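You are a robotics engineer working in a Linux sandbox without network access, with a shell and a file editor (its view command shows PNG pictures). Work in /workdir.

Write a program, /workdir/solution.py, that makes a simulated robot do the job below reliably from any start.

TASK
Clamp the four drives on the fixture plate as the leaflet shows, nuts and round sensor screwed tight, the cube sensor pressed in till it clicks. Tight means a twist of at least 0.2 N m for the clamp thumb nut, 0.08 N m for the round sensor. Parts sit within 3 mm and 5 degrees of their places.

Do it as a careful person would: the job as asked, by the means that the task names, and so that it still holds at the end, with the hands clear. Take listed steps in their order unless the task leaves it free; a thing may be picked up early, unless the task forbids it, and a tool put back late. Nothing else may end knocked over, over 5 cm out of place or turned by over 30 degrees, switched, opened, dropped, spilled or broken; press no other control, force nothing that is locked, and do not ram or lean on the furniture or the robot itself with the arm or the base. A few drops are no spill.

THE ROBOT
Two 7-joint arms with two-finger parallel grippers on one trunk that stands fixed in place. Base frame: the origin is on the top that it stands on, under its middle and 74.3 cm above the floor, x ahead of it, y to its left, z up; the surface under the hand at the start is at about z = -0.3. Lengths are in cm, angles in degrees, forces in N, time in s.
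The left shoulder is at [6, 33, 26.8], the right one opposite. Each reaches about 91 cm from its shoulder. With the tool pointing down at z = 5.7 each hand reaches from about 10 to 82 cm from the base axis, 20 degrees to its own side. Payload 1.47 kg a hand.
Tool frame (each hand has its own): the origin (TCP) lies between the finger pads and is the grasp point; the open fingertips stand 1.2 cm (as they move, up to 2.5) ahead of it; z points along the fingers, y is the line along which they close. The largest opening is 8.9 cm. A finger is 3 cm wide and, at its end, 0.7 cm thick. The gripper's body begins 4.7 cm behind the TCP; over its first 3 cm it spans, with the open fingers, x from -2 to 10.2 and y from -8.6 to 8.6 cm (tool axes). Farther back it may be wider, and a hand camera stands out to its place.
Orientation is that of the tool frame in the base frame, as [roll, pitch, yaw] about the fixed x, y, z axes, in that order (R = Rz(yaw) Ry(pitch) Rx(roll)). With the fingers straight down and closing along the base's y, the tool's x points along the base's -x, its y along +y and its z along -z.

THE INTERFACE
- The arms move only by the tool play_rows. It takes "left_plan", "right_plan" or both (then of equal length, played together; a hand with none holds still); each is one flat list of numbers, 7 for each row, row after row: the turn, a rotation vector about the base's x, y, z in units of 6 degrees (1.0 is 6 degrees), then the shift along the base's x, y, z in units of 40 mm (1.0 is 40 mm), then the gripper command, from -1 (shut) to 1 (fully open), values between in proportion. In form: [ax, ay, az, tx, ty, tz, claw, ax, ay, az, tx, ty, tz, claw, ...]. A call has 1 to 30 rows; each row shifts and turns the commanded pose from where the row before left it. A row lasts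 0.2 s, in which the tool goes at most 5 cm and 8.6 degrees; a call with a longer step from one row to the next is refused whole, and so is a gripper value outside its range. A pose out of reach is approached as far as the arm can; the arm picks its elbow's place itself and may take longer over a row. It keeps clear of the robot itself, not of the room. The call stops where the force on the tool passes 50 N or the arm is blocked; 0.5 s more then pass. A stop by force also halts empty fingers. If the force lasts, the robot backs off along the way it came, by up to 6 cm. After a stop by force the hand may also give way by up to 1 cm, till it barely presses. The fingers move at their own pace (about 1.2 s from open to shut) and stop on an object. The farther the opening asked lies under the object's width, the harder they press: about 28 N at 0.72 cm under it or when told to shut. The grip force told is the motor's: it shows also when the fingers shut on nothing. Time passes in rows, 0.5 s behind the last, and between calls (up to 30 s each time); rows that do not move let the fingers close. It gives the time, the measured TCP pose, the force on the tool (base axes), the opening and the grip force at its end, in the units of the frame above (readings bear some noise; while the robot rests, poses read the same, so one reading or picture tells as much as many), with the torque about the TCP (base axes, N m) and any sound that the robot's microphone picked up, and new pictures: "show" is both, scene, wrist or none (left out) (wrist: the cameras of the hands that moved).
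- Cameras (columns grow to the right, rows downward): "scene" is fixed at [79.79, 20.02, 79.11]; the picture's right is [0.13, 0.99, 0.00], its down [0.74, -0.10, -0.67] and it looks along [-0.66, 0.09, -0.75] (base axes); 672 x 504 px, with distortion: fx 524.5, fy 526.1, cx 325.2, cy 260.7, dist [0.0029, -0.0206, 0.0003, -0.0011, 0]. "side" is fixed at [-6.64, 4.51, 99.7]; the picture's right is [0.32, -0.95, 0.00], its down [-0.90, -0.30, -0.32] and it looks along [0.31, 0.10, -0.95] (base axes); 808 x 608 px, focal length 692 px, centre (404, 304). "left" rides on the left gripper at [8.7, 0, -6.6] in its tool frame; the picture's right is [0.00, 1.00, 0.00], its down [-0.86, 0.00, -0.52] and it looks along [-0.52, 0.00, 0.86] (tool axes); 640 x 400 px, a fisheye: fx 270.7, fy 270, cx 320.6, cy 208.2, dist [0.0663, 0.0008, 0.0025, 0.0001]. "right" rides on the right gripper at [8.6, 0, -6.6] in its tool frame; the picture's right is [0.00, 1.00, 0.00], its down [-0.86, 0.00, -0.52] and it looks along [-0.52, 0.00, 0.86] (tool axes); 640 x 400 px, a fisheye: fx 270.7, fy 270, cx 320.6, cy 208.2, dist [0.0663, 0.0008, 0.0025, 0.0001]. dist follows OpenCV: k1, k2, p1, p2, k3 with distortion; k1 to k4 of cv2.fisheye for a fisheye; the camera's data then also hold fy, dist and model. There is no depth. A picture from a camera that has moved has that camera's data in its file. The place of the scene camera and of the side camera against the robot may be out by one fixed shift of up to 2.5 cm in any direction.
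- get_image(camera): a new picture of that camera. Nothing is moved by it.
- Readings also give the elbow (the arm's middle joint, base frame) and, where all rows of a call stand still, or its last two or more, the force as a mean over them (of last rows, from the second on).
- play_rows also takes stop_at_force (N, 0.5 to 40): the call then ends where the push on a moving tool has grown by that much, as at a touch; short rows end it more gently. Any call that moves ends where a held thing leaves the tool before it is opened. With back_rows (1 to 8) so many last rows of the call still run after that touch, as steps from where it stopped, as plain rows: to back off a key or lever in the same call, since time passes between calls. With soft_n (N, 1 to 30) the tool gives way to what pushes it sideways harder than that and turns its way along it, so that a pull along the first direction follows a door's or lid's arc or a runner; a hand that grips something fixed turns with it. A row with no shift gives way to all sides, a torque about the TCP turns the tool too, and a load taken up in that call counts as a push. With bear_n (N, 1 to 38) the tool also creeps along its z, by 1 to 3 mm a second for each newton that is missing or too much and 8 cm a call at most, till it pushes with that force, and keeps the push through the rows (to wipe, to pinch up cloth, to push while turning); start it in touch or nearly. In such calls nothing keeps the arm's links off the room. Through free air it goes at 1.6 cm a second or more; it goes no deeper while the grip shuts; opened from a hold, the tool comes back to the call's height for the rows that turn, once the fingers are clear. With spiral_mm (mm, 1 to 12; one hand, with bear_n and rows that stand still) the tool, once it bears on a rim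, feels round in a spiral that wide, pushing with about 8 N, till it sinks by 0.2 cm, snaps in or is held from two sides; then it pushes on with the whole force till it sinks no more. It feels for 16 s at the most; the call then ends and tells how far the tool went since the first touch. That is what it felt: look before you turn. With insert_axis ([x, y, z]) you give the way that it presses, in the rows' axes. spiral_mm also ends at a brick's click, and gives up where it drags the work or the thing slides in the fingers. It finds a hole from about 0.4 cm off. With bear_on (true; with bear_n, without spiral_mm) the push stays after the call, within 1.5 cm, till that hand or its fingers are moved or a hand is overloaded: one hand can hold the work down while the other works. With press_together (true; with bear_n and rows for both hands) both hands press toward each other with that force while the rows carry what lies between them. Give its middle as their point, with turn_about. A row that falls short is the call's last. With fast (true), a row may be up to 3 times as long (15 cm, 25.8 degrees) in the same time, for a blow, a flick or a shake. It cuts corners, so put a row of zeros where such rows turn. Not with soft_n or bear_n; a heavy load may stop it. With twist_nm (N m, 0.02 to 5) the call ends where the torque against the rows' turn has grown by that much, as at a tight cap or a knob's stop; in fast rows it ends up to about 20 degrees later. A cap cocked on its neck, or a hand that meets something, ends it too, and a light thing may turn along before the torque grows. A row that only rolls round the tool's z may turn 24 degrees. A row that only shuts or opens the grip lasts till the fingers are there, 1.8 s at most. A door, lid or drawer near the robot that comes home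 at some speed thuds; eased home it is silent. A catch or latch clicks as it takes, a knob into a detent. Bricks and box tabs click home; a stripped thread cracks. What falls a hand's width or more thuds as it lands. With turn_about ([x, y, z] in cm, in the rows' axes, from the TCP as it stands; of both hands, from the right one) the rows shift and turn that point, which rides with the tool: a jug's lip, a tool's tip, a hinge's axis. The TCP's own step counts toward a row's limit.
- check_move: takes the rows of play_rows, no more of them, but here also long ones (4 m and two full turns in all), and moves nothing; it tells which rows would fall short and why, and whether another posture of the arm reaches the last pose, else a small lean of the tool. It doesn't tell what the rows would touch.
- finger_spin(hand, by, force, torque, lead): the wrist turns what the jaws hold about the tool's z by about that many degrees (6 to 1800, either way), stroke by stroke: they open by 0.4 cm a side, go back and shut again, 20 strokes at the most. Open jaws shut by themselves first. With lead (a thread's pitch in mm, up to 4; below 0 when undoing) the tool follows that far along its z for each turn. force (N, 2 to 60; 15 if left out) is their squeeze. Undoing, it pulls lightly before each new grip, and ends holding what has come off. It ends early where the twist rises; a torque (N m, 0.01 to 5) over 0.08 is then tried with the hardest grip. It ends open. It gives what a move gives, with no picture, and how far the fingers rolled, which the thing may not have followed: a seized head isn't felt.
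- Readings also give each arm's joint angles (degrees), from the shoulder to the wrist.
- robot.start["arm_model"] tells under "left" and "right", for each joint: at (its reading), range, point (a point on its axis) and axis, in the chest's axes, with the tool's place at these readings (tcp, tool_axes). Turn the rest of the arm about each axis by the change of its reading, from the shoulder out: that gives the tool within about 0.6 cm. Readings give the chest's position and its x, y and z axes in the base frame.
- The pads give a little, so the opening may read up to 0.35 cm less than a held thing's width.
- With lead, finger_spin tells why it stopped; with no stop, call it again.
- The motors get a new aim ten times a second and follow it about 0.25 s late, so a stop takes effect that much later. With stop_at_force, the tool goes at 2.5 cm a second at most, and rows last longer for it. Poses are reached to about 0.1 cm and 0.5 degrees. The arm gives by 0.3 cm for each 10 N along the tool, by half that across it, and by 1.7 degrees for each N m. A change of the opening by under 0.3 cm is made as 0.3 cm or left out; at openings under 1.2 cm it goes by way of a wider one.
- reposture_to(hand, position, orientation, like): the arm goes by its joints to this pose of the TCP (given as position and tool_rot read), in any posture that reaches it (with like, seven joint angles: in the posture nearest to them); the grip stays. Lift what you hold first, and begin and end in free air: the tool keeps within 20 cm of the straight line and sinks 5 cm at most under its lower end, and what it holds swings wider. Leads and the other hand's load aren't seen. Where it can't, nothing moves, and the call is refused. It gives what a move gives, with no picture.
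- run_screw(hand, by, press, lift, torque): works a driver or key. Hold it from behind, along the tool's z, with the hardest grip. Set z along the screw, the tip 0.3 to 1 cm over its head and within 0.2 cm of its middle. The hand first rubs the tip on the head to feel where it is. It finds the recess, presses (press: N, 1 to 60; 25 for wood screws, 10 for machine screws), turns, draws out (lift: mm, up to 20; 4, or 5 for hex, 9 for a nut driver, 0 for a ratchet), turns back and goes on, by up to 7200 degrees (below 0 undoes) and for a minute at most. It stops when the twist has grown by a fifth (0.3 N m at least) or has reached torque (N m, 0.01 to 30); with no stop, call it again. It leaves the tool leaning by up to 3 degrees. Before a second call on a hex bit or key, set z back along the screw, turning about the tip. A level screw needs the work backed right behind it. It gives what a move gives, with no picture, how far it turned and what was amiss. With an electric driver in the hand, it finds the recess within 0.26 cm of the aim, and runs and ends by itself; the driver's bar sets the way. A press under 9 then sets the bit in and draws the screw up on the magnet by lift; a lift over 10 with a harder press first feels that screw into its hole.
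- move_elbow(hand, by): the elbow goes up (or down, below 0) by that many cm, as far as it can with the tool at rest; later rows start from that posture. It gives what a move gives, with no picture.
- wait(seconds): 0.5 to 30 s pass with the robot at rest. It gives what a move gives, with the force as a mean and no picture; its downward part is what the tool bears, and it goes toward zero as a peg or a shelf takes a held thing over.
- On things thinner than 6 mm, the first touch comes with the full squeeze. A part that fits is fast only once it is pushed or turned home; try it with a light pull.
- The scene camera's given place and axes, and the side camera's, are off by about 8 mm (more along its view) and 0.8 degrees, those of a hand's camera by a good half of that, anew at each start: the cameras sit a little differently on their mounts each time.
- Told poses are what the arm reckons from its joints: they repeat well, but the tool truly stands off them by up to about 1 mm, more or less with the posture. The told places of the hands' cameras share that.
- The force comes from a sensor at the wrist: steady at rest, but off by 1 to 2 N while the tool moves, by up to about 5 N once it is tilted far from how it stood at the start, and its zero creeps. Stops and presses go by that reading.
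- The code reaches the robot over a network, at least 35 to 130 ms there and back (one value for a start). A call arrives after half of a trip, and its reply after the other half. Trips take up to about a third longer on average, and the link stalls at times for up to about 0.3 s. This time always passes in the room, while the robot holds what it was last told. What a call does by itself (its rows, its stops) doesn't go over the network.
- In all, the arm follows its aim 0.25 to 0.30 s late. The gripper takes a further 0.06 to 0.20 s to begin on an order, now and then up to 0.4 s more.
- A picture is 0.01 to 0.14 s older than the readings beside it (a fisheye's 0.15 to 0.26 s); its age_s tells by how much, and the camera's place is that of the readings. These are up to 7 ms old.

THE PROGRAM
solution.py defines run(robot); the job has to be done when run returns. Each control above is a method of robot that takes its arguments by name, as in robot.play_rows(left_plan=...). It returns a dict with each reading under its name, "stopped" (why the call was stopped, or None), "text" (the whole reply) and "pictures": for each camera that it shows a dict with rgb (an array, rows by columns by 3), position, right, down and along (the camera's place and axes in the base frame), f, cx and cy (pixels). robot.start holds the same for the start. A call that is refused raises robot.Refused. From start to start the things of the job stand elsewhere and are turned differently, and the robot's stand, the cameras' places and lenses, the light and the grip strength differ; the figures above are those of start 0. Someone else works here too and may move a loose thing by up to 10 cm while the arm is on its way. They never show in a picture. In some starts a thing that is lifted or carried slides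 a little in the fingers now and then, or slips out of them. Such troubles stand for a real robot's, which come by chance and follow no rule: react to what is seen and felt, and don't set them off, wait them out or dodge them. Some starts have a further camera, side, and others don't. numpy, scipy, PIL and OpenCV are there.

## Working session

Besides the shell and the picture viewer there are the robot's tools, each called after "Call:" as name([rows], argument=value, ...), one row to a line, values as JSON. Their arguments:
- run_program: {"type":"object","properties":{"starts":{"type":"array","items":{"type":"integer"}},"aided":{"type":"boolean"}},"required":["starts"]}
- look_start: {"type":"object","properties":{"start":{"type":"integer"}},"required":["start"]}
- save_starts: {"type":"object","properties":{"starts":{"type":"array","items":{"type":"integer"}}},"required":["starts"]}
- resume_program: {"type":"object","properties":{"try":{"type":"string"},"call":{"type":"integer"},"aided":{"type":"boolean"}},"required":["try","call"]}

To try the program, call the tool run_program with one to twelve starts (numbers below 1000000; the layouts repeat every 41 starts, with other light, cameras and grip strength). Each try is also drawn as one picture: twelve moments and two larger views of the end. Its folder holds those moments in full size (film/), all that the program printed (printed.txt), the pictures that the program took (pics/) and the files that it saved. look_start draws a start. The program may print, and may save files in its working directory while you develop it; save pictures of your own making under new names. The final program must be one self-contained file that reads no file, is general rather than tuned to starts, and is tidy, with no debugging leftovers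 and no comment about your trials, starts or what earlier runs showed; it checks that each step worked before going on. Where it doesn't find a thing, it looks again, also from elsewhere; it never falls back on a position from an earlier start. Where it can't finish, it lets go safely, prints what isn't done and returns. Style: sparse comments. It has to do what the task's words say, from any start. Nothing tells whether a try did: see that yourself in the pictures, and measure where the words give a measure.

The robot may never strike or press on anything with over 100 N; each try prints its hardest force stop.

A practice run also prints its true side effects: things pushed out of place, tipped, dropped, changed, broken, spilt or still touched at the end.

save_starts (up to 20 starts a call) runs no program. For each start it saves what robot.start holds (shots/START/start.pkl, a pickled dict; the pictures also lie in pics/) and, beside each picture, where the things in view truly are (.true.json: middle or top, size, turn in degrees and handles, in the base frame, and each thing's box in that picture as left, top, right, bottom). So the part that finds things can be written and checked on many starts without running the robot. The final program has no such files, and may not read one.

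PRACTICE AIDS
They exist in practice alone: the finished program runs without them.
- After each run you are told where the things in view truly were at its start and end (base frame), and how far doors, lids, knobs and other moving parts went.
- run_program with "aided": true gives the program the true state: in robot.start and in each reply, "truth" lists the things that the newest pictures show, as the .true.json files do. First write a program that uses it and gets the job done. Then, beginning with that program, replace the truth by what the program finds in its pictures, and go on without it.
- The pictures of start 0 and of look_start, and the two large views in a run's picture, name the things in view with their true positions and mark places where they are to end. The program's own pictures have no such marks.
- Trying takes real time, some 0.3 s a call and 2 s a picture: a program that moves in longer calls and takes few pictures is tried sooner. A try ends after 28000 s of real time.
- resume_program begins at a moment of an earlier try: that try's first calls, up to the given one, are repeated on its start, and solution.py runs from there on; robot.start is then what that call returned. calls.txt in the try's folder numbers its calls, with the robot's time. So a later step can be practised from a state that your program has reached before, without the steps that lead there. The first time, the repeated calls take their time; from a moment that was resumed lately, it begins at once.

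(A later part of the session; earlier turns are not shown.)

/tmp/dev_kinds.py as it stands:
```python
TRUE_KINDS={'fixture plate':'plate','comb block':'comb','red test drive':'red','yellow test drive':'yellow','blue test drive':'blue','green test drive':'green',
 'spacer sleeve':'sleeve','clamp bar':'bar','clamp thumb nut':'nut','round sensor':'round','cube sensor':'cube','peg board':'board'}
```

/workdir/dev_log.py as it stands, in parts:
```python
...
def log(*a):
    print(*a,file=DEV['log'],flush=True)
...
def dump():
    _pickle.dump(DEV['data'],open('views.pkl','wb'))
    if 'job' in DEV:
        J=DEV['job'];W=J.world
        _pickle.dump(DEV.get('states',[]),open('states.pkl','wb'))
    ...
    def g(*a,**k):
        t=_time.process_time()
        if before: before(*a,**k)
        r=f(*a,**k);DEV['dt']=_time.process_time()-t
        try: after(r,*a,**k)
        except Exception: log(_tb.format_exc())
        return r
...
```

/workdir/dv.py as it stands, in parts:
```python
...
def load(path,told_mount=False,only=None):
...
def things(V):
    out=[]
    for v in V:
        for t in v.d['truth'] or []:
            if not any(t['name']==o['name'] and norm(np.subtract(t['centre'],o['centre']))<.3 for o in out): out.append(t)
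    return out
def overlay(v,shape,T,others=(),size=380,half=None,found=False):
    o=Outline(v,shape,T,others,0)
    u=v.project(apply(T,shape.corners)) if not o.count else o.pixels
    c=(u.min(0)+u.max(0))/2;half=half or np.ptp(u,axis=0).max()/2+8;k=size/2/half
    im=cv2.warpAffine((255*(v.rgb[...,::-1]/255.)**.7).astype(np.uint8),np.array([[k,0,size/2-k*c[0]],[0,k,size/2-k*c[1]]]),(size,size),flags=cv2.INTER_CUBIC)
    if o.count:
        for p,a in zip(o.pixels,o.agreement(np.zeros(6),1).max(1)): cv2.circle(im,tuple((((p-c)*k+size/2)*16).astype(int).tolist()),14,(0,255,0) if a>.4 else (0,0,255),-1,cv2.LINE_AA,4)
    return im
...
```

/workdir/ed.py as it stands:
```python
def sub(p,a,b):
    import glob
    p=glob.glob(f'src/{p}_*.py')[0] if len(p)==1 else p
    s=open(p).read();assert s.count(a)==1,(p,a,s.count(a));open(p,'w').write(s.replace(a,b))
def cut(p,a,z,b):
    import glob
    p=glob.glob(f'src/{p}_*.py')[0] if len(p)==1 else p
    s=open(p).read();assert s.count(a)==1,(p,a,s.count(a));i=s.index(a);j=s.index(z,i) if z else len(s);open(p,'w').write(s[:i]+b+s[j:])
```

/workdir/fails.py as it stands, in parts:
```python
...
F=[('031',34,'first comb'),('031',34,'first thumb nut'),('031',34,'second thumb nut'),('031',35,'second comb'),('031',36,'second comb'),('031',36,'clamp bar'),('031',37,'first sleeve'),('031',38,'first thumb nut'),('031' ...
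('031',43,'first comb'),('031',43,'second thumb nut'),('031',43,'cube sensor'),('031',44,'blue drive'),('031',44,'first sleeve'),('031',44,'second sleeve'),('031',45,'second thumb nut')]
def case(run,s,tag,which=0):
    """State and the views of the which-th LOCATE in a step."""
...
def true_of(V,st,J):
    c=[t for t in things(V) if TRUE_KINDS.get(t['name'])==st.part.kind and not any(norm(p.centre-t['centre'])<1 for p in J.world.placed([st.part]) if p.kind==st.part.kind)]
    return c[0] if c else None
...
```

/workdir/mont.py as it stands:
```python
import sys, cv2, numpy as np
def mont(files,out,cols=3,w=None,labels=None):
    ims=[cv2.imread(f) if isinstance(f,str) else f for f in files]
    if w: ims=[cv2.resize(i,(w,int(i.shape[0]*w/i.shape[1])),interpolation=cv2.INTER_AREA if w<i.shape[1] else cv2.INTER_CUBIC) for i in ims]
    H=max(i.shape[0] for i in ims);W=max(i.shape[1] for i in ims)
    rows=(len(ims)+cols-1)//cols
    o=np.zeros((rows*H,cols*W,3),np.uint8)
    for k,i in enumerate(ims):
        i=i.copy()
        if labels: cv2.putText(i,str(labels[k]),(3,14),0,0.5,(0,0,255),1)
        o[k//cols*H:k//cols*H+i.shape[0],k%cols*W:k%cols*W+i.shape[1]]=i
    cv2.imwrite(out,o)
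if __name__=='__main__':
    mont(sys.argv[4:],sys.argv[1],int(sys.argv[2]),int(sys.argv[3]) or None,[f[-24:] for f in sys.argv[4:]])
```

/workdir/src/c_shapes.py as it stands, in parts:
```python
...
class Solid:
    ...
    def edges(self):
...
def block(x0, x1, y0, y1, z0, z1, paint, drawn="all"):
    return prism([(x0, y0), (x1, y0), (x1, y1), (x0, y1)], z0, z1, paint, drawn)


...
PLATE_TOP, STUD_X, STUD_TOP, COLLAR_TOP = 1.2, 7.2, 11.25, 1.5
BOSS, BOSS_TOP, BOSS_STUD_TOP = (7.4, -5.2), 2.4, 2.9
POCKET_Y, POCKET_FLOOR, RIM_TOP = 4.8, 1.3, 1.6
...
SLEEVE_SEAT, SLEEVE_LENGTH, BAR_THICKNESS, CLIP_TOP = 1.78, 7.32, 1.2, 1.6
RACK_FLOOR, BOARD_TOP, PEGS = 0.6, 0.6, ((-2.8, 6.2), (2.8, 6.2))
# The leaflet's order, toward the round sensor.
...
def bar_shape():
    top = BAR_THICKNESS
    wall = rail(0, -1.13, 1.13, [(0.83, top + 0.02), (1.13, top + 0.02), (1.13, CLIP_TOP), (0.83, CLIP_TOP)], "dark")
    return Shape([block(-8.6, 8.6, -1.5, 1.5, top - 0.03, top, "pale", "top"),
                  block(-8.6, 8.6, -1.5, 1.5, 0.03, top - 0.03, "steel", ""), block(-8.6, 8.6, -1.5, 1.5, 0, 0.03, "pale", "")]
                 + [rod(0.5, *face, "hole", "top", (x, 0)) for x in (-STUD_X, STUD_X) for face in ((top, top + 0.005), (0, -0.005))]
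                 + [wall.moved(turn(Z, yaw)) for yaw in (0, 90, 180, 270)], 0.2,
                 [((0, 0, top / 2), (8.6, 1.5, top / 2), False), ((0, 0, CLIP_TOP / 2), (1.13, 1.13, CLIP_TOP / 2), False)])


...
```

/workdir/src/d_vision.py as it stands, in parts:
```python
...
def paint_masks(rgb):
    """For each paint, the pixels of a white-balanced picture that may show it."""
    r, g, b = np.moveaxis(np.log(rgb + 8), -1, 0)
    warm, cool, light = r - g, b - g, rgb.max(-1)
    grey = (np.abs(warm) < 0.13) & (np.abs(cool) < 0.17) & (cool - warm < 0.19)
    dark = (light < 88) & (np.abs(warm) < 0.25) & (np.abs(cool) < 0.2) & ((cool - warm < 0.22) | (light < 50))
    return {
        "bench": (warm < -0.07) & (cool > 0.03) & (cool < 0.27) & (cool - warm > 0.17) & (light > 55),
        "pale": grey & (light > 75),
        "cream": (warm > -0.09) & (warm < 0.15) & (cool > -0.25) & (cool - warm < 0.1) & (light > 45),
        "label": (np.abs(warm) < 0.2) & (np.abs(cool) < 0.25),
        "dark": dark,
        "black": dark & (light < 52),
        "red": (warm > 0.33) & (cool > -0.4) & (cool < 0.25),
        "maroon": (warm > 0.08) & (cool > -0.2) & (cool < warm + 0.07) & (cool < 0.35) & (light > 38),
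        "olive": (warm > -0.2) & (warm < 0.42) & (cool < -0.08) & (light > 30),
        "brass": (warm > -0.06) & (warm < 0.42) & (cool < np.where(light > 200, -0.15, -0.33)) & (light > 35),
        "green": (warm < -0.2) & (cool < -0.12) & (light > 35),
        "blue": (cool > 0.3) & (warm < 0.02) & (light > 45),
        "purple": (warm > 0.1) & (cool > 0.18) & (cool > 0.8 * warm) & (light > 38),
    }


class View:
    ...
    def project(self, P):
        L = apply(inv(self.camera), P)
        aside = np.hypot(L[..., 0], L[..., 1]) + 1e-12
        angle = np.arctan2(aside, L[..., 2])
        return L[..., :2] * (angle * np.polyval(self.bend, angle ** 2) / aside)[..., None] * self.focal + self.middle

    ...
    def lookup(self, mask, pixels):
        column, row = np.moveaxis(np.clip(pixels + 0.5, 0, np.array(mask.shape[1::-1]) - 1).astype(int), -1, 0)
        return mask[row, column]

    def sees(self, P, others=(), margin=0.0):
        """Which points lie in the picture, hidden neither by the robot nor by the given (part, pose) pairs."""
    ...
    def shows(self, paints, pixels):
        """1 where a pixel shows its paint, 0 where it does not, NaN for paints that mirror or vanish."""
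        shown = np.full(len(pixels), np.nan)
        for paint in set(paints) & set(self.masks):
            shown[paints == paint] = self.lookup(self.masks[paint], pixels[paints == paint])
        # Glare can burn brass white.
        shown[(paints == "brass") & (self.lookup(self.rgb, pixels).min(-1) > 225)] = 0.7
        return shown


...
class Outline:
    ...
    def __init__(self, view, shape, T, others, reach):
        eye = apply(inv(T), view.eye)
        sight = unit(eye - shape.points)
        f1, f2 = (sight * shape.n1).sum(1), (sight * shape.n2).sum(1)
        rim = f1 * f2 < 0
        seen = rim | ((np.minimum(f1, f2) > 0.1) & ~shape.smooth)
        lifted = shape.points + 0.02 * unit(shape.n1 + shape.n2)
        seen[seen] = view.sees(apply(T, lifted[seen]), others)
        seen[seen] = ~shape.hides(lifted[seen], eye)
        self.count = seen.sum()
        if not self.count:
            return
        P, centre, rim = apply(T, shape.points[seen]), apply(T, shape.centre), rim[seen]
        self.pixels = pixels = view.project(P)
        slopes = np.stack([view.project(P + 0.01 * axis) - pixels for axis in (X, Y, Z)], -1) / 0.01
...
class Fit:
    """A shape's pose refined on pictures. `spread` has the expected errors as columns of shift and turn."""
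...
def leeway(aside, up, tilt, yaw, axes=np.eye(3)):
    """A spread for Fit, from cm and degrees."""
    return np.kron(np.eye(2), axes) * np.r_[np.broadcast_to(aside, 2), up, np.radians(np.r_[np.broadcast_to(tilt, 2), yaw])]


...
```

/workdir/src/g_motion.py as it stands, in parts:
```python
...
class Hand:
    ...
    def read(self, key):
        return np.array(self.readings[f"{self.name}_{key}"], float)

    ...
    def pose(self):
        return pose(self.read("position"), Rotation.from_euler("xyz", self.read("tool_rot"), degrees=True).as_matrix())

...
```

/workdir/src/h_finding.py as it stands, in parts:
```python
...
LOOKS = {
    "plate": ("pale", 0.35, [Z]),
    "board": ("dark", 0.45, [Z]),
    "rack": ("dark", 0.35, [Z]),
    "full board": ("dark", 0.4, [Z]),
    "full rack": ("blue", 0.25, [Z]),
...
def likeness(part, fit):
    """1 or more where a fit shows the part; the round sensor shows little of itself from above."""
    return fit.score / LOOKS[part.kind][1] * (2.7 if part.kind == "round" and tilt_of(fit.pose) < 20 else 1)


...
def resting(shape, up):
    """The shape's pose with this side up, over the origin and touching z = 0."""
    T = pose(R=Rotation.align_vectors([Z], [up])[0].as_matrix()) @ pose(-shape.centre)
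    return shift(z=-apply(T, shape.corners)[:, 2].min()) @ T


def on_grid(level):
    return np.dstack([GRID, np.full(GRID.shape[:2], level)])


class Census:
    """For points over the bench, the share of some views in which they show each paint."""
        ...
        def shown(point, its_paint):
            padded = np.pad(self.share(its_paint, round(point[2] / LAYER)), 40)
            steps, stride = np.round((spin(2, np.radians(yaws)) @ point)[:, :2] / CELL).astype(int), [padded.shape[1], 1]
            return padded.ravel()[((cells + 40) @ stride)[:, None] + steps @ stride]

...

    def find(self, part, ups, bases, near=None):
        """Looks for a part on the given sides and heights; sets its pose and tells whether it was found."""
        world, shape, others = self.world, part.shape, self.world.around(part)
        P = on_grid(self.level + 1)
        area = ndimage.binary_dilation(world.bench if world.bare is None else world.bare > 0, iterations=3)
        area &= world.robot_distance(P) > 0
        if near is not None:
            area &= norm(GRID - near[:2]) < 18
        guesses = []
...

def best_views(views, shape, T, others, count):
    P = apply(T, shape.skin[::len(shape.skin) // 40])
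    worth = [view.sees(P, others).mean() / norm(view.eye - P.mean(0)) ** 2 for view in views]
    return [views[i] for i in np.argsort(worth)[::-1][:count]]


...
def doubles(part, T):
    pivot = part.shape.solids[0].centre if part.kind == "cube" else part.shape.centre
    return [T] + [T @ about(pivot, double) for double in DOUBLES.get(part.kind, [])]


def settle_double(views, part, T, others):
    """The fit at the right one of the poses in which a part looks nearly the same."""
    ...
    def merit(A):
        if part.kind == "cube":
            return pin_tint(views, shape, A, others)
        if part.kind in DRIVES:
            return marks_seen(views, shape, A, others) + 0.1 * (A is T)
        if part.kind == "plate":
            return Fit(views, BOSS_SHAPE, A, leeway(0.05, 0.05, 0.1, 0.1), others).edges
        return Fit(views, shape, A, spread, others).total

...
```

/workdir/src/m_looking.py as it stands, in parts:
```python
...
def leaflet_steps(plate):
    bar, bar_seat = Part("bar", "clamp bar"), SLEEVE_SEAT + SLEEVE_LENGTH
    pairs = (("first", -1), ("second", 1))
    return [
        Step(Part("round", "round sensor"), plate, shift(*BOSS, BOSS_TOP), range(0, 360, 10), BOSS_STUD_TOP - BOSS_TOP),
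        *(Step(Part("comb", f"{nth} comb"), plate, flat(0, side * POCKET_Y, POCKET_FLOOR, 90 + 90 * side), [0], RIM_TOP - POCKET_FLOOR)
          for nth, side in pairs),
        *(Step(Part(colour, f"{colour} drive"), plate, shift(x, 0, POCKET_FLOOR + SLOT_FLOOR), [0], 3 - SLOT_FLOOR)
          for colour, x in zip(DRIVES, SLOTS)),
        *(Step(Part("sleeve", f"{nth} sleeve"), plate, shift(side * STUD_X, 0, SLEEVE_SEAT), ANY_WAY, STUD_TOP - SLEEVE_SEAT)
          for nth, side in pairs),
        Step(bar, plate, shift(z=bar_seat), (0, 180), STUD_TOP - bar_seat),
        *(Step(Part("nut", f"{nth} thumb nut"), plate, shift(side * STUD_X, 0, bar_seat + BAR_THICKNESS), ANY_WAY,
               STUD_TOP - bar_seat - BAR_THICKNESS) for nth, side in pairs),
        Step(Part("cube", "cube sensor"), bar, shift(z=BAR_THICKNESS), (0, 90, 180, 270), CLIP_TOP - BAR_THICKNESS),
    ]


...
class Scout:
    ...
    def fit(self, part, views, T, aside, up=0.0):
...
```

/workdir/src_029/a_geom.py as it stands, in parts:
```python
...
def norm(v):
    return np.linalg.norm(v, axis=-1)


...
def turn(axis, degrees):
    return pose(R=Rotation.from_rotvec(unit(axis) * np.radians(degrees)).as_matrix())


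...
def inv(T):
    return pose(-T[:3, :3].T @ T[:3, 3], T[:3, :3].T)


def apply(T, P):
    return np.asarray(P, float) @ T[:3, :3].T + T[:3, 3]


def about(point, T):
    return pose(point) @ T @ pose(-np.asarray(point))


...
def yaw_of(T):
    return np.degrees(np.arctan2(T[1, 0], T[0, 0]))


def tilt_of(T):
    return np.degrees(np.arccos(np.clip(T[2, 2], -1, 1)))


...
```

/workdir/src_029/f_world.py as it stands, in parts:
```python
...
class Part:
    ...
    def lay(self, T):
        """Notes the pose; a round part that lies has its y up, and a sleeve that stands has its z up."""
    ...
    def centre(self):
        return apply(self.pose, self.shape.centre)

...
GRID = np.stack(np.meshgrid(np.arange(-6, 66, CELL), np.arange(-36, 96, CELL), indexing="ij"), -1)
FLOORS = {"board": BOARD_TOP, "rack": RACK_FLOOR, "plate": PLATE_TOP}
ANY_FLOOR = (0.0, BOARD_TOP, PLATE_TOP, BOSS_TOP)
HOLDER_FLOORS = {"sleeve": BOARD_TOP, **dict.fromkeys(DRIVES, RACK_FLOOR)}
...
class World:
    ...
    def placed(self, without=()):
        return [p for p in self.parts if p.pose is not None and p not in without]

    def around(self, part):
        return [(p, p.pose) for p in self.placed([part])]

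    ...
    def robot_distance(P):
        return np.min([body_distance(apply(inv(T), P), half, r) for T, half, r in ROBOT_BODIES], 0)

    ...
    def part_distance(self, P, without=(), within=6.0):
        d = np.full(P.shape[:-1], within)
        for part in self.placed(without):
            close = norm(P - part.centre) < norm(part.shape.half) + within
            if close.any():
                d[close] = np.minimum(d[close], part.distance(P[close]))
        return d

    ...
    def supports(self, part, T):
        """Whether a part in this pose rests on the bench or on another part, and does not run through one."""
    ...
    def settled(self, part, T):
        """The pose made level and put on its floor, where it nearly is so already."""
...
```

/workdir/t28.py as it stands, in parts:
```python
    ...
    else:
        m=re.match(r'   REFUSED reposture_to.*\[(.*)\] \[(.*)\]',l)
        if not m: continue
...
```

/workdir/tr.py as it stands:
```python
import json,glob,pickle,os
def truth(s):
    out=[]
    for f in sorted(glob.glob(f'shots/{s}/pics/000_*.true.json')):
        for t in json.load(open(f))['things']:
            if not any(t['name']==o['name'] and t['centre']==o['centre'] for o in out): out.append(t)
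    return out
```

View /workdir/v/a.png

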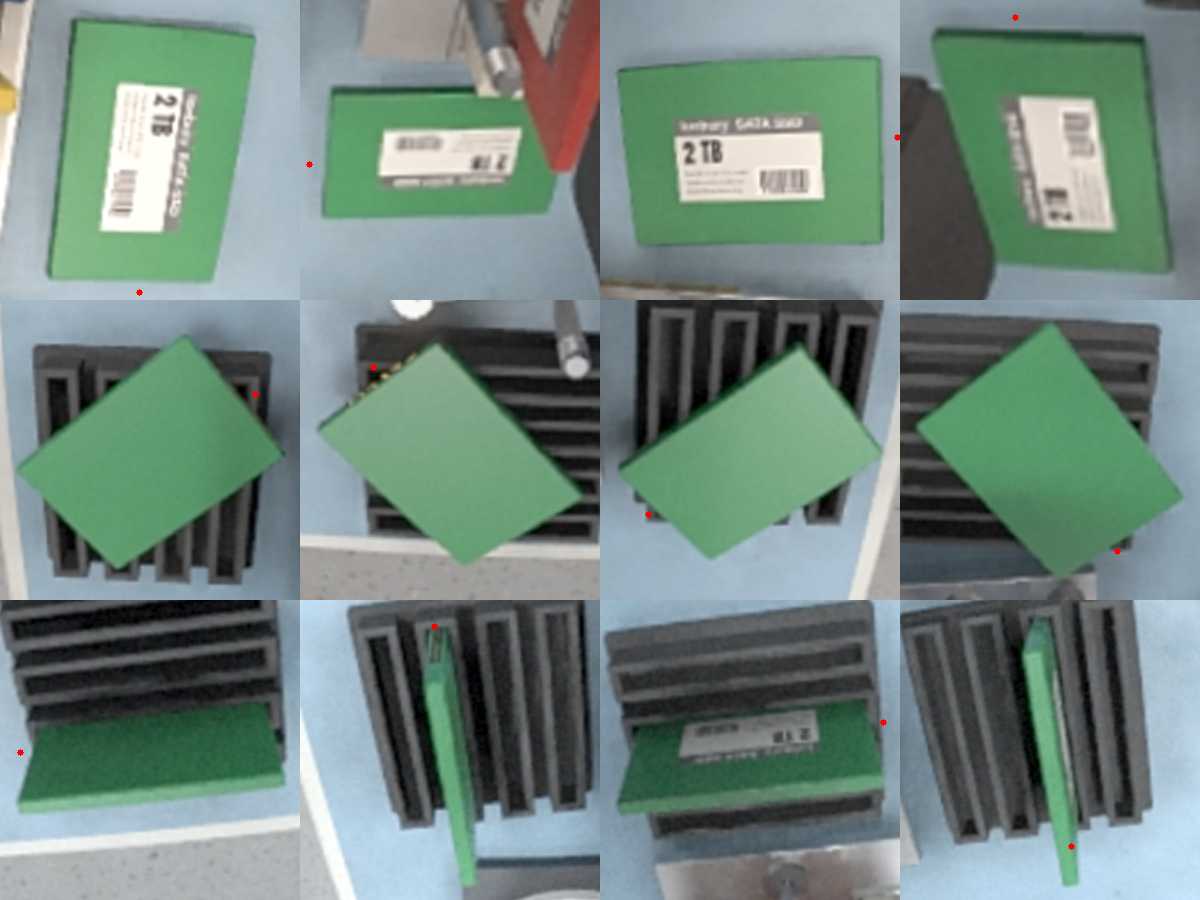

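```bash
cd /workdir && cat > /tmp/e.py <<'E'
from ed import *
sub('h','''others) + 0.1 * (A is T)''','''others) + 0.3 * A[2, 2] + 0.04 * (A is T)''')
E
PYTHONPATH=. python3 /tmp/e.py
cat > t63.py <<'E'
from fails import *
rows=[]
for k in map(int,sys.argv[1:]):
    J,W,st,V=case(*F[k],0);p=st.part;t=true_of(V,st,J)
    print(k,F[k][1:],len(V),t and (t['centre'],t['tilt'],t['yaw']),'believed',None if p.pose is None else (p.centre.round(1),round(tilt_of(p.pose))))
    r=[]
    for c,shape in ((t and np.array(t['centre']),None),(None if p.pose is None else p.centre,p.shape)):
        for i in range(2):
            if c is None: r.append(np.zeros((240,240,3),np.uint8));continue
            v=sorted(V,key=lambda v:-1.*v.sees(c[None],W.around(p))[0]/norm(v.eye-c))[i]
            if shape: r.append(overlay(v,shape,p.pose,W.around(p),size=240,half=75));continue
            u=v.project(c);q=240/150
            r.append(cv2.warpAffine((255*(v.rgb[...,::-1]/255.)**.7).astype(np.uint8),np.array([[q,0,120-q*u[0]],[0,q,120-q*u[1]]]),(240,240),flags=cv2.INTER_CUBIC))
    rows.append(np.hstack(r))
cv2.imwrite('v/a.png',np.vstack(rows))
E
OMP_NUM_THREADS=1 python3 t63.py 6 9 14 15
```

```text
6 (37, 'first sleeve') 4 ([29.5, 19.3, 9.1], 90, -175.0) believed (array([26.2, 22.2,  1.6]), 86)
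9 (40, 'second sleeve') 4 ([31.0, 18.3, 9.3], 90, 2.0) believed (array([29.6, 15.7,  1.7]), 94)
14 (44, 'first sleeve') 4 ([49.3, 15.7, -0.1], 90, -166.0) believed (array([29.2, 19.9,  1.2]), 88)
15 (44, 'second sleeve') 4 ([49.3, 15.7, -0.1], 90, -166.0) believed (array([ 28.8, -12.4,  -0.4]), 91)
```

View /workdir/v/a.png

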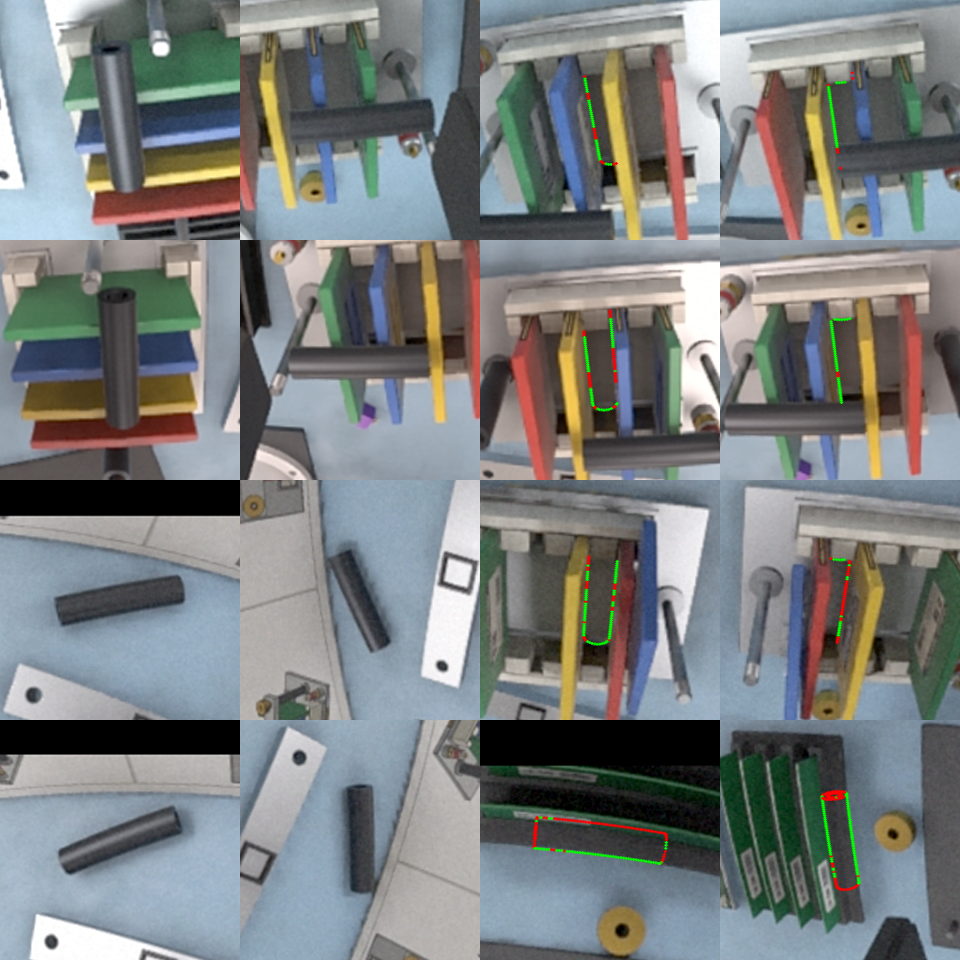

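```bash
cd /workdir && cat > t64.py <<'E'
from fails import *
import re
# all first LOCATEs after a drop: cache the cases
C=[]
for f in sorted(glob.glob('runs/031_*/log.txt')):
    run,s=f[5:8],int(f[14:-8])
    for seg in open(f).read().split('\nSTEP ')[1:]:
        tag=seg.split(' call')[0]
        if '\nDROP' in seg:
            k=seg.split('\nDROP')[0].count('\nLOCATE ');L=seg.split('\nDROP')[1].split('\n')
            at=np.array(re.search(r'\[(.*)\]',L[0])[1].split(),float)
            C.append((run,s,tag,k,at))
            fd=next((l for l in L if l.startswith('  find') or l.startswith('LOCATED')),'');lo=next((l for l in L if l.startswith('LOCATED')),'')
            if fd.startswith('  find'): print(s,tag.split()[-1 if 'sensor' not in tag else 0],at[:2].round(),fd.split()[2],fd.split()[-2],re.sub(' +',' ',lo[lo.find('['):]).replace('yaw','y'))
pickle.dump(C,open('/tmp/drops.pkl','wb'))
E
OMP_NUM_THREADS=1 python3 t64.py | sort -k2,2 -s | sed -E 's/(\.[0-9])[0-9]/\1/g; s/ y[-0-9.]*//'
```

```text
36 bar [41. 15.] bar s0.1 [ 54.6 -27.6 0.1] off[ 7.1 -42.4 0.2] tilt179.8/180
39 bar [43.  7.] bar s0.2 
43 bar [40. 30.] comb s0.3 [40.4 29.9 0.1] off[ 0.0 -0.0 0.0] tilt0.1/0
34 comb [32. 12.] comb s0.1 [51.3 24.5 1.9] off[19.5 13.0 -0.7] tilt170.5/0
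35 comb [42. 38.] comb s0.7 [40.2 37.5 0.5] off[ 0.0 -0.0 0.0] tilt90.2/90
35 comb [20. 23.] comb s0.2 [17.7 22.7 1.5] off[-2.8 3.0 -0.5] tilt178.8/103
36 comb [37. 24.] comb s0.5 [39.8 24.2 0.6] off[ 0.0 -0. 0.0] tilt0.4/0
36 comb [37. 12.] comb s0.6 [36.8 9.1 0.1] off[-0.0 -0.1 0.0] tilt88.7/90
38 comb [28. 29.] comb s0.5 [33.9 31.0 0.5] off[-0.0 0.0 -0.1] tilt91.0/118
38 comb [43. 18.] comb s0.6 [39.6 17.2 0.1] off[-0.1 -0.0 0.0] tilt90.7/90
43 comb [29. 25.] comb s0.2 [ 54.4 -22.9 0.7] off[ 7.3 -39.5 -0.0] tilt83.6/0
44 comb [25. 18.] comb s0.8 [20.5 17.1 0.4] off[-0.0 0.0 -0.1] tilt176.9/180
45 comb [50.  6.] comb s0.6 [51.7 5.2 0.2] off[ 0.0 -0.0 0.0] tilt89.0/90
34 cube [27.  1.] sensor s0.5 [36.7 1.3 0.7] off[-0.0 -0.0 0.0] tilt91.5/90
43 cube [39.  8.] sensor s0.4 [40.3 8.2 0.2 ] -
38 drive [26. 23.] drive s0.4 [27.9 22.5 5.3] off[ 1.4 -0.0 -1.5] tilt89.5/0
39 drive [28. 23.] drive s0.7 [17.3 15.3 -0.5] off[0.0 0.0 0.0] tilt88.9/90
40 drive [32. 29.] drive s0.6 [33.9 32.1 2.2] off[-0.0 0.0 0.0] tilt90.4/90
44 drive [28. 22.] drive s0.2 
34 nut [16. 14.] thumb s0.1 [15.1 33.9 0.7] off[ 0.0 -0.0 -0.0] tilt178.2/180
34 nut [30.  6.] thumb s0.5 [28.7 7.2 2.4] off[0.0 0.0 0.0] tilt93.0/90
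38 nut [16.  3.] thumb s0.5 [5.9 3.2 0.4 ] off[ 0.0 -0.0 0.1 ] tilt90.5/90
43 nut [39.  2.] thumb s0.6 [41.4 -2.0 0.3] off[ 0. -0.0 0.0] tilt179.4/180
43 nut [16. 21.] thumb s0.6 [14.9 17.8 0.2] off[ 0.0 0.0 -0.0] tilt179.9/180
35 round [14.  6.] sensor s0.4 [7.8 0.0 0.4] off[-0.0 -0.0 0.0] tilt93.1/93
37 round [14. -4.] sensor s0.4 [15.1 -3.3 0.7] off[-0.1 -0.0 0.0] tilt0.4/0
40 round [46. 29.] sensor s0.6 [48.1 25.2 0.3] off[-0.0 0.0 0.0] tilt91.3/93
44 round [16.  4.] sensor s0.6 [ 9.3 13.2 -0.1] off[ 0.0 0.1 -0.0] tilt92.6/93
37 sleeve [29. 23.] sleeve s0.4 [26.1 22.1 1.5] off[-3.3 2.8 -7.5] tilt86.3/90
38 sleeve [37.  1.] sleeve s0.4 [33.0 -3.3 0.0] off[-0.0 -0.0 0.1] tilt89.5/90
40 sleeve [31.  3.] sleeve s0.5 [33.5 5.9 1.4] off[-0.0 0.0 0.1] tilt81.3/81
40 sleeve [31. 15.] sleeve s0.5 [29.5 15.6 1.7] off[-1.2 7.0 -3.1] tilt94.1/0
43 sleeve [30. 13.] sleeve s0.5 [29.9 13.3 3. ] off[ 0.0 0.0 -0. ] tilt0.2/0
44 sleeve [31. 21.] sleeve s0.4 [29.2 19.8 1.1] off[-20.0 4.1 1.2] tilt87.7/90
44 sleeve [31.  6.] sleeve s0.4 [ 28.7 -12.4 -0.4] off[ -6.9 -17.8 -0.3] tilt90.8/90
```

```bash
cd /workdir && cat > t65.py <<'E'
from fails import *
rows=[]
for k in (0,3,10):
    J,W,st,V=case(*F[k],0);p=st.part;t=true_of(V,st,J);c=np.array(t['centre']);print(t['centre'],t['tilt'],t['yaw'],J.plate.centre,yaw_of(J.plate.pose))
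    if k==0: c=J.plate.centre
    r=[];r2=[]
    for v in V:
        u=v.project(c);q=220/200;M=np.array([[q,0,110-q*u[0]],[0,q,110-q*u[1]]])
        r.append(cv2.warpAffine(v.rgb[...,::-1].copy(),M,(220,220)))
        L=np.log(v.image+8);r2.append(cv2.warpAffine(np.uint8(np.clip((L[...,0]+L[...,1]-2*L[...,2])/2*1500+100,0,255))[...,None].repeat(3,2),M,(220,220)))
    rows.append(np.hstack(r[:3]+r2[:3]))
cv2.imwrite('v/a.png',np.vstack(rows))
E
OMP_NUM_THREADS=1 python3 t65.py
```

```text
[31.8, 11.5, 2.7] 0 -94.0 [26.899 11.861  5.467] -93.88804672970255
[20.6, 19.7, 2.1] 103 -149.0 [17.79  18.471  5.211] 3.931615908341851
[30.3, 24.1, 1.9] 79 -102.0 [29.519 23.355  4.959] -88.58457926309195
```

View /workdir/v/a.png

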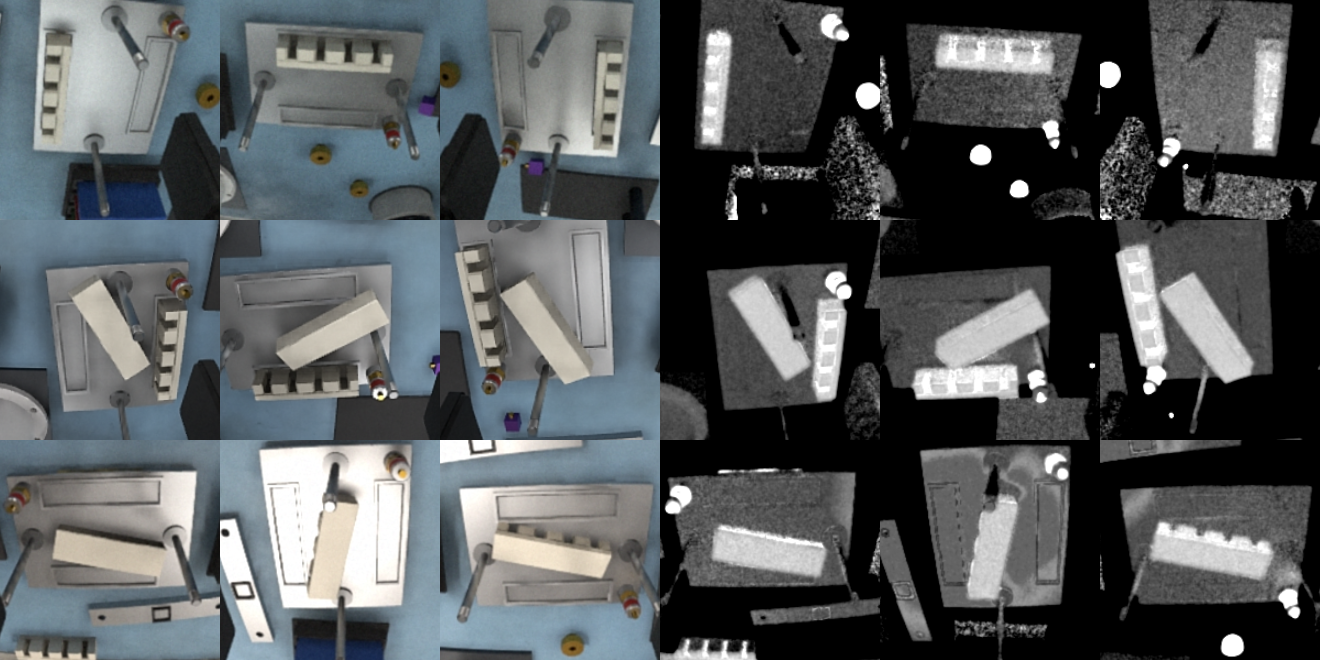

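```bash
cd /workdir && cat > t66.py <<'E'
from dv import *
out=[]
for path in sorted(glob.glob('runs/02[459]_*')+glob.glob('runs/031_*')):
    if not os.path.exists(path+'/views.pkl'): continue
    D=pickle.load(open(path+'/views.pkl','rb'));first=next(d for d in D if d['tag'])
    W,H,V=load(path,False,lambda i,d,D:d['tag'] is None);V=[v for v in V if v]
    st=pickle.load(open(path+'/states.pkl','rb'))[0]
    for n,m,g,*_ in st['hands']: H[n].mount,H[n].gains=m,g
    for h in H.values():
        res=[]
        for name,pts in (('first comb',[[x,.2,3] for x in(-4.9,-2.6,0,2.6,4.9)]),('fixture plate',[[x,y,1.2] for x in(-3,0,3) for y in(-2,2)])):
            T=first['parts'][name][1];ys=[]
            if T is None: res.append([np.nan]*3);continue
            P=apply(T,pts)
            for v in V:
                s=v.sees(P)
                if v.hand is h and s.sum()>2:
                    L=np.log(v.lookup(v.image,v.project(P[s]))+8);ys.append(np.median((L[:,0]+L[:,1])/2-L[:,2]))
            res.append(np.percentile(ys,[0,50,100]) if ys else [np.nan]*3)
        out.append(np.ravel(res))
out=np.array(out)
print(len(out));print(np.nanpercentile(out,[0,3,10,50,90,97,100],axis=0))
print(np.nanpercentile(out[:,1]-out[:,4],[0,3,10,50]))
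E
OMP_NUM_THREADS=1 python3 t66.py
```

```text
88
[[-0.     0.001  0.004 -0.049 -0.042 -0.038]
 [ 0.001  0.017  0.028 -0.043 -0.036 -0.023]
 [ 0.004  0.025  0.039 -0.037 -0.028 -0.014]
 [ 0.056  0.064  0.068 -0.024 -0.016 -0.001]
 [ 0.073  0.079  0.083 -0.013 -0.002  0.012]
 [ 0.081  0.085  0.089 -0.008  0.001  0.027]
 [ 0.093  0.095  0.1    0.002  0.005  0.034]]
[0.002 0.022 0.043 0.08 ]
```

```bash
cd /workdir && cat > t67.py <<'E'
from dv import *
import d_vision
out=[]
for path in sorted(glob.glob('runs/02[459]_*')+glob.glob('runs/031_*')):
    if not os.path.exists(path+'/views.pkl'): continue
    D=pickle.load(open(path+'/views.pkl','rb'));first=next(d for d in D if d['tag'])
    W,H,V=load(path,False,lambda i,d,D:d['tag'] is None);V=[v for v in V if v]
    st=pickle.load(open(path+'/states.pkl','rb'))[0]
    for n,m,g,*_ in st['hands']: H[n].mount,H[n].gains=m,g
    T=first['parts']['first comb'][1];P=apply(T,[[x,.2,3] for x in(-4.9,-2.6,0,2.6,4.9)])
    for v in V:
        s=v.sees(P)
        if s.sum()>2:
            c=v.lookup(v.image,v.project(P[s]));L=np.log(c+8);y=np.median((L[:,0]+L[:,1])/2-L[:,2])
            out.append((y,np.median(c.max(1)),np.median(v.lookup(v.rgb,v.project(P[s])).min(1))))
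out=np.array(out)
for a,b in ((0,180),(180,205),(205,215),(215,225),(225,235),(235,256)):
    o=out[(out[:,2]>=a)&(out[:,2]<b)];print(a,len(o),np.percentile(o[:,0],[0,5,50]),np.percentile(o[:,1],[0,50,100]))
E
OMP_NUM_THREADS=1 python3 t67.py
```

```text
0 61 [0.044 0.063 0.078] [152.568 215.955 254.791]
180 163 [0.023 0.037 0.067] [181.435 224.27  275.804]
205 72 [0.005 0.041 0.063] [191.44  231.533 248.918]
215 60 [0.019 0.026 0.059] [199.404 232.779 262.666]
225 27 [0.024 0.037 0.052] [200.014 229.269 266.156]
235 53 [-0.     0.001  0.023] [188.836 217.447 247.41 ]
```

```bash
cd /workdir && cat > /tmp/e.py <<'E'
from ed import *
sub('d','''        "cream": (warm > -0.09) & (warm < 0.15) & (cool > -0.25) & (cool - warm < 0.1) & (light > 45),
''','''        "cream": whitish * np.where(warm - 2 * cool > 0.03, np.float32(1), np.float32(0.4)),
''')
sub('d','''    dark = (light < 88)''','''    whitish = (warm > -0.09) & (warm < 0.15) & (cool > -0.25) & (cool - warm < 0.1) & (light > 45)
    dark = (light < 88)''')
sub('d','''        # Glare can burn brass white.
        shown[(paints == "brass") & (self.lookup(self.rgb, pixels).min(-1) > 225)] = 0.7
''','''        # Glare can burn these two white.
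        shown[np.isin(paints, ("brass", "cream")) & (shown < 1) & (self.lookup(self.rgb, pixels).min(-1) > 225)] = 0.8
''')
sub('f','''ANY_FLOOR = (0.0, BOARD_TOP, PLATE_TOP, BOSS_TOP)''','''# The heights at which a fallen part can come to lie.
ANY_FLOOR = (0.0, BOARD_TOP, PLATE_TOP, BOSS_TOP, POCKET_FLOOR + 3, RACK_FLOOR + 7, BAR_SEAT, BAR_SEAT + BAR_THICKNESS)''')
sub('c','''RACK_FLOOR, BOARD_TOP, PEGS''','''BAR_SEAT = SLEEVE_SEAT + SLEEVE_LENGTH
RACK_FLOOR, BOARD_TOP, PEGS''')
sub('m','''    bar, bar_seat = Part("bar", "clamp bar"), SLEEVE_SEAT + SLEEVE_LENGTH
    pairs = (("first", -1), ("second", 1))
''','''    bar, pairs = Part("bar", "clamp bar"), (("first", -1), ("second", 1))
''')
s=open('src/m_looking.py').read().replace('bar_seat','BAR_SEAT');open('src/m_looking.py','w').write(s)
cut('h','''    def find(self, part''','''def best_views''','''    def likely_poses(self, part, ups, bases, near):
        world, shape = self.world, part.shape
        area = ndimage.binary_dilation(world.bench if world.bare is None else world.bare > 0, iterations=3)
        area &= world.robot_distance(on_grid(self.level + 1)) > 0
        if near is not None:
            area &= norm(GRID - near[:2]) < 22
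        for twin in world.placed([part]):
            if twin.kind == part.kind:
                area &= norm(GRID - twin.centre[:2]) > 1.5
        guesses = []
        for base in bases:
            cells = np.argwhere(area)[world.part_distance(on_grid(self.level + base)[area], [part]) < (0.7 if base else np.inf)]
            for up in ups:
                middle = on_grid(self.level + base)[tuple(cells.T)] + apply(resting(shape, up), shape.centre)
                free = np.zeros_like(area)
                in_holder = up[2] > 0.5 and base == HOLDER_FLOORS.get(part.kind)
                free[tuple(cells.T)] = (world.part_distance(middle, [part]) > shape.half.min() - 0.7) | in_holder
                guesses += self.guesses(part, up, base, free, 2 if base else 5)
        guesses.sort(key=lambda guess: -guess[0])
        self.note = [round(float(g[0]), 2) for g in guesses[:3]], [], None  #dev
        poses = [T for score, T in guesses[:6 if len(ups) == 1 else 24] if score > 0.35 * guesses[0][0]]
        return [A for T in poses for A in doubles(part, T) if part.kind == "round" or tilt_of(inv(T) @ A) < 1]

    def find(self, part, ups, bases, near=None):
        """Looks for a part on the given sides and heights; sets its pose and tells whether it was found."""
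        world, shape, others, size = self.world, part.shape, self.world.around(part), part.shape.half.max()

        def ranked(poses):
            spread = leeway(0.3, 0.3, 8 / size, min(10, 20 / size))
            fits = (Fit(best_views(self.views, shape, T, others, 4), shape, T, spread, others) for T in poses)
            return sorted((f for f in fits if f.evidence > 15), key=lambda fit: -likeness(part, fit))

        fits = ranked(self.likely_poses(part, ups, bases, near))
        if len(ups) > 1:
            fits += ranked([A @ about(shape.centre, turn(axis, angle)) for fit in fits[:3] for A in doubles(part, fit.pose)[:4]
                            for axis in (X, Y, Z) if abs(A[2, :3] @ axis) < 0.7 for angle in (-26, -13, 13, 26)])
        best = max((f for f in fits if world.supports(part, f.pose)), key=lambda fit: likeness(part, fit), default=None)
        self.fits = [f for f in fits if world.supports(part, f.pose)]  #dev
        if not best:
            return False
        best = settle_double(best_views(self.views, shape, best.pose, others, 7), part, best.pose, others)
        self.note = self.note[0], sorted(round(float(f.score), 2) for f in self.fits)[:-6:-1], best  #dev
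        if likeness(part, best) < 1 or not world.supports(part, best.pose):
            return False
        if part.kind == "plate" and world.clutter is None:
            world.level = best.pose[2, 3]
        part.lay(world.settled(part, best.pose))
        return True


''')
E
PYTHONPATH=. python3 /tmp/e.py
cat > t68.py <<'E'
from fails import *
for run,s,tag,k,at in pickle.load(open('/tmp/drops.pkl','rb')):
    if not any(a in f'{s}{tag}'.replace(' ','') for a in sys.argv[1:]): continue
    J,W,st,V=case(run,s,tag,k);p=st.part;p.pose=None;V=V[:4];t=true_of(V,st,J)
    c=[x for x in things(V) if TRUE_KINDS.get(x['name'])==p.kind and not any(q.kind==p.kind and norm(q.centre-x['centre'])<1 for q in W.placed())];t=min(c,key=lambda x:norm((x['centre']-at)[:2])) if c else None
    if t and t['tilt']<3 and p.kind in HOLDER_FLOORS and t['centre'][2]<4.5: continue
    t0=time.time();C=Census(V,W);r=C.find(p,LOOKS[p.kind][2],ANY_FLOOR,at);f=C.note[2]
    def d(f): return 'e%.2f p%.2f n%.0f L%.1f'%(f.edges,f.paint,f.evidence,likeness(p,f))
    def err(f): return norm(apply(f.pose,p.shape.centre)-t['centre']) if t else 99
    wrong=max((g for g in C.fits if err(g)>2),key=lambda g:likeness(p,g),default=None)
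    print(s,p.kind,r,f and (d(f)+' err%.1f tilt%.0f/%s'%(err(f),tilt_of(f.pose),t and t['tilt'])),'| rival',wrong and d(wrong),'%.0fs'%(time.time()-t0),flush=True)
E
export OMP_NUM_THREADS=1; python3 t68.py comb bar > /tmp/o1 2>&1 & python3 t68.py sleeve drive > /tmp/o2 2>&1; wait; cat /tmp/o1 /tmp/o2
```

```text
34 comb True e0.63 p0.98 n482 L1.8 err0.1 tilt0/0 | rival e0.46 p0.84 n488 L1.1 20s
34 comb True e0.75 p0.92 n464 L2.0 err0.1 tilt88/90 | rival e0.70 p0.97 n242 L1.9 17s
35 comb True e0.76 p0.93 n484 L2.0 err0.1 tilt90/90 | rival e0.52 p0.75 n488 L1.1 17s
35 comb True e0.74 p1.00 n306 L2.1 err0.1 tilt102/103 | rival e0.29 p0.74 n629 L0.6 20s
35 bar True e0.82 p0.93 n476 L2.1 err0.1 tilt0/0 | rival e0.23 p0.50 n206 L0.3 9s
36 comb True e0.64 p0.82 n491 L1.5 err0.1 tilt0/0 | rival e0.41 p0.68 n284 L0.8 19s
36 comb True e0.71 p0.93 n491 L1.9 err0.1 tilt88/90 | rival e0.42 p0.65 n330 L0.8 20s
36 bar True e0.68 p0.76 n210 L1.4 err0.6 tilt155/180 | rival e0.19 p0.64 n259 L0.3 9s
38 comb True e0.72 p0.97 n450 L2.0 err0.1 tilt117/118 | rival e0.25 p0.72 n256 L0.5 19s
38 comb True e0.68 p0.96 n327 L1.9 err0.2 tilt94/90 | rival e0.38 p0.87 n324 L0.9 18s
39 bar True e0.66 p0.79 n161 L1.5 err0.5 tilt155/180 | rival e0.17 p0.43 n335 L0.2 10s
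43 comb True e0.65 p0.99 n373 L1.8 err0.1 tilt79/79 | rival e0.29 p0.73 n504 L0.6 20s
43 bar True e0.79 p0.91 n457 L2.0 err0.0 tilt0/0 | rival e0.16 p0.38 n245 L0.2 9s
44 comb True e0.80 p0.97 n281 L2.2 err0.2 tilt176/180 | rival e0.49 p0.73 n293 L1.0 16s
45 comb True e0.71 p0.89 n345 L1.8 err0.1 tilt89/90 | rival e0.25 p0.93 n332 L0.7 17s
37 sleeve True e0.64 p0.83 n58 L2.6 err23.5 tilt86/90 | rival e0.62 p0.82 n73 L2.5 5s
38 blue True e0.70 p0.89 n295 L2.5 err0.0 tilt0/0 | rival e0.57 p0.81 n233 L1.9 14s
38 sleeve True e0.73 p0.58 n174 L2.1 err0.2 tilt89/90 | rival e0.47 p0.83 n171 L2.0 5s
39 yellow True e0.59 p0.95 n230 L2.2 err0.8 tilt0/0 | rival e0.44 p0.65 n274 L1.1 14s
39 green True e0.81 p0.94 n288 L3.1 err0.0 tilt91/90 | rival e0.45 p0.56 n238 L1.0 12s
40 green True e0.66 p0.99 n361 L2.6 err0.1 tilt90/90 | rival e0.27 p0.84 n30 L0.9 11s
40 sleeve True e0.58 p0.97 n38 L2.8 err13.2 tilt78/81 | rival e0.57 p0.97 n39 L2.8 6s
40 sleeve True e0.34 p0.78 n100 L1.3 err12.7 tilt25/90 | rival e0.35 p0.78 n99 L1.3 5s
44 blue False e0.34 p0.70 n231 L0.9 err0.5 tilt91/29 | rival e0.32 p0.56 n235 L0.7 13s
44 sleeve True e0.61 p0.70 n158 L2.1 err0.1 tilt90/90 | rival e0.34 p0.69 n107 L1.2 5s
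44 sleeve True e0.52 p0.95 n152 L2.5 err20.5 tilt90/90 | rival e0.52 p0.95 n154 L2.4 5s
```

```bash
cd /workdir && cat > /tmp/e.py <<'E'
from ed import *
sub('d','''"black": dark & (light < 52),''','''"black": dark * np.where(light < 52, np.float32(1), np.float32(0.6)),''')
sub('c','''block(-8.6, 8.6, -1.5, 1.5, 0.03, top - 0.03, "steel", ""), block(-8.6, 8.6, -1.5, 1.5, 0, 0.03, "pale", "")]''','''block(-8.6, 8.6, -1.5, 1.5, 0.03, top - 0.03, "steel", ""), block(-8.6, 8.6, -1.5, 1.5, 0.03, 0, "pale", "top")]''')
sub('d','''        lifted = shape.points + 0.02 * unit''','''        # Bright metal mirrors the bench along its lower edges.
        seen &= (shape.paints != "pale") | (f2 > 0)
        lifted = shape.points + 0.02 * unit''')
E
PYTHONPATH=. python3 /tmp/e.py; sed -i "s/'e%.2f p%.2f n%.0f L%.1f'%(f.edges,/'e%.2f f%.2f p%.2f n%.0f L%.1f'%(f.edges,f.firmness,/" t68.py
cat >> t68.py <<'E'
    if p.kind=='sleeve':
        g=max((g for g in C.fits if err(g)<.5),key=lambda g:likeness(p,g),default=None);print('   true',g and d(g),'| false by edges',[d(g) for g in sorted((g for g in C.fits if err(g)>2),key=lambda g:-(g.edges-.3)*min(g.evidence,150))[:1]])
E
export OMP_NUM_THREADS=1; python3 t68.py 36clamp 39clamp > /tmp/o1 2>&1 & python3 t68.py sleeve > /tmp/o2 2>&1; wait; cat /tmp/o1; cut -d'|' -f1 /tmp/o2 | paste - - | paste - <(grep true /tmp/o2 | cut -d'|' -f2)
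```

```text
36 bar True e0.85 f0.85 p1.00 n306 L2.4 err0.1 tilt180/180 | rival e0.25 f0.26 p0.88 n276 L0.6 10s
39 bar True e0.87 f0.86 p0.99 n281 L2.4 err0.1 tilt180/180 | rival e0.17 f0.24 p0.60 n107 L0.3 10s
37 sleeve True e0.62 f0.61 p0.86 n234 L2.7 err0.1 tilt90/90 	   true e0.62 f0.61 p0.87 n235 L2.7 	 false by edges ['e0.53 f0.54 p0.85 n32 L2.3']
38 sleeve True e0.77 f0.77 p0.79 n174 L3.1 err0.2 tilt90/90 	   true e0.77 f0.77 p0.79 n174 L3.0 	 false by edges ['e0.48 f0.41 p0.84 n171 L2.0']
40 sleeve True e0.81 f0.79 p0.87 n178 L3.5 err0.1 tilt99/81 	   true e0.81 f0.79 p0.87 n178 L3.5 	 false by edges ['e0.54 f0.50 p0.93 n163 L2.5']
40 sleeve True e0.56 f0.61 p0.97 n46 L2.7 err8.2 tilt94/90 	   true e0.67 f0.68 p0.77 n221 L2.6 	 false by edges ['e0.57 f0.62 p0.96 n46 L2.7']
44 sleeve True e0.71 f0.71 p0.79 n157 L2.8 err0.1 tilt90/90 	   true e0.72 f0.73 p0.80 n154 L2.9 	 false by edges ['e0.44 f0.39 p0.61 n149 L1.3']
44 sleeve True e0.72 f0.69 p0.74 n169 L2.7 err0.1 tilt90/90 	   true e0.73 f0.69 p0.74 n169 L2.7 	 false by edges ['e0.70 f0.70 p0.73 n147 L2.6']
```

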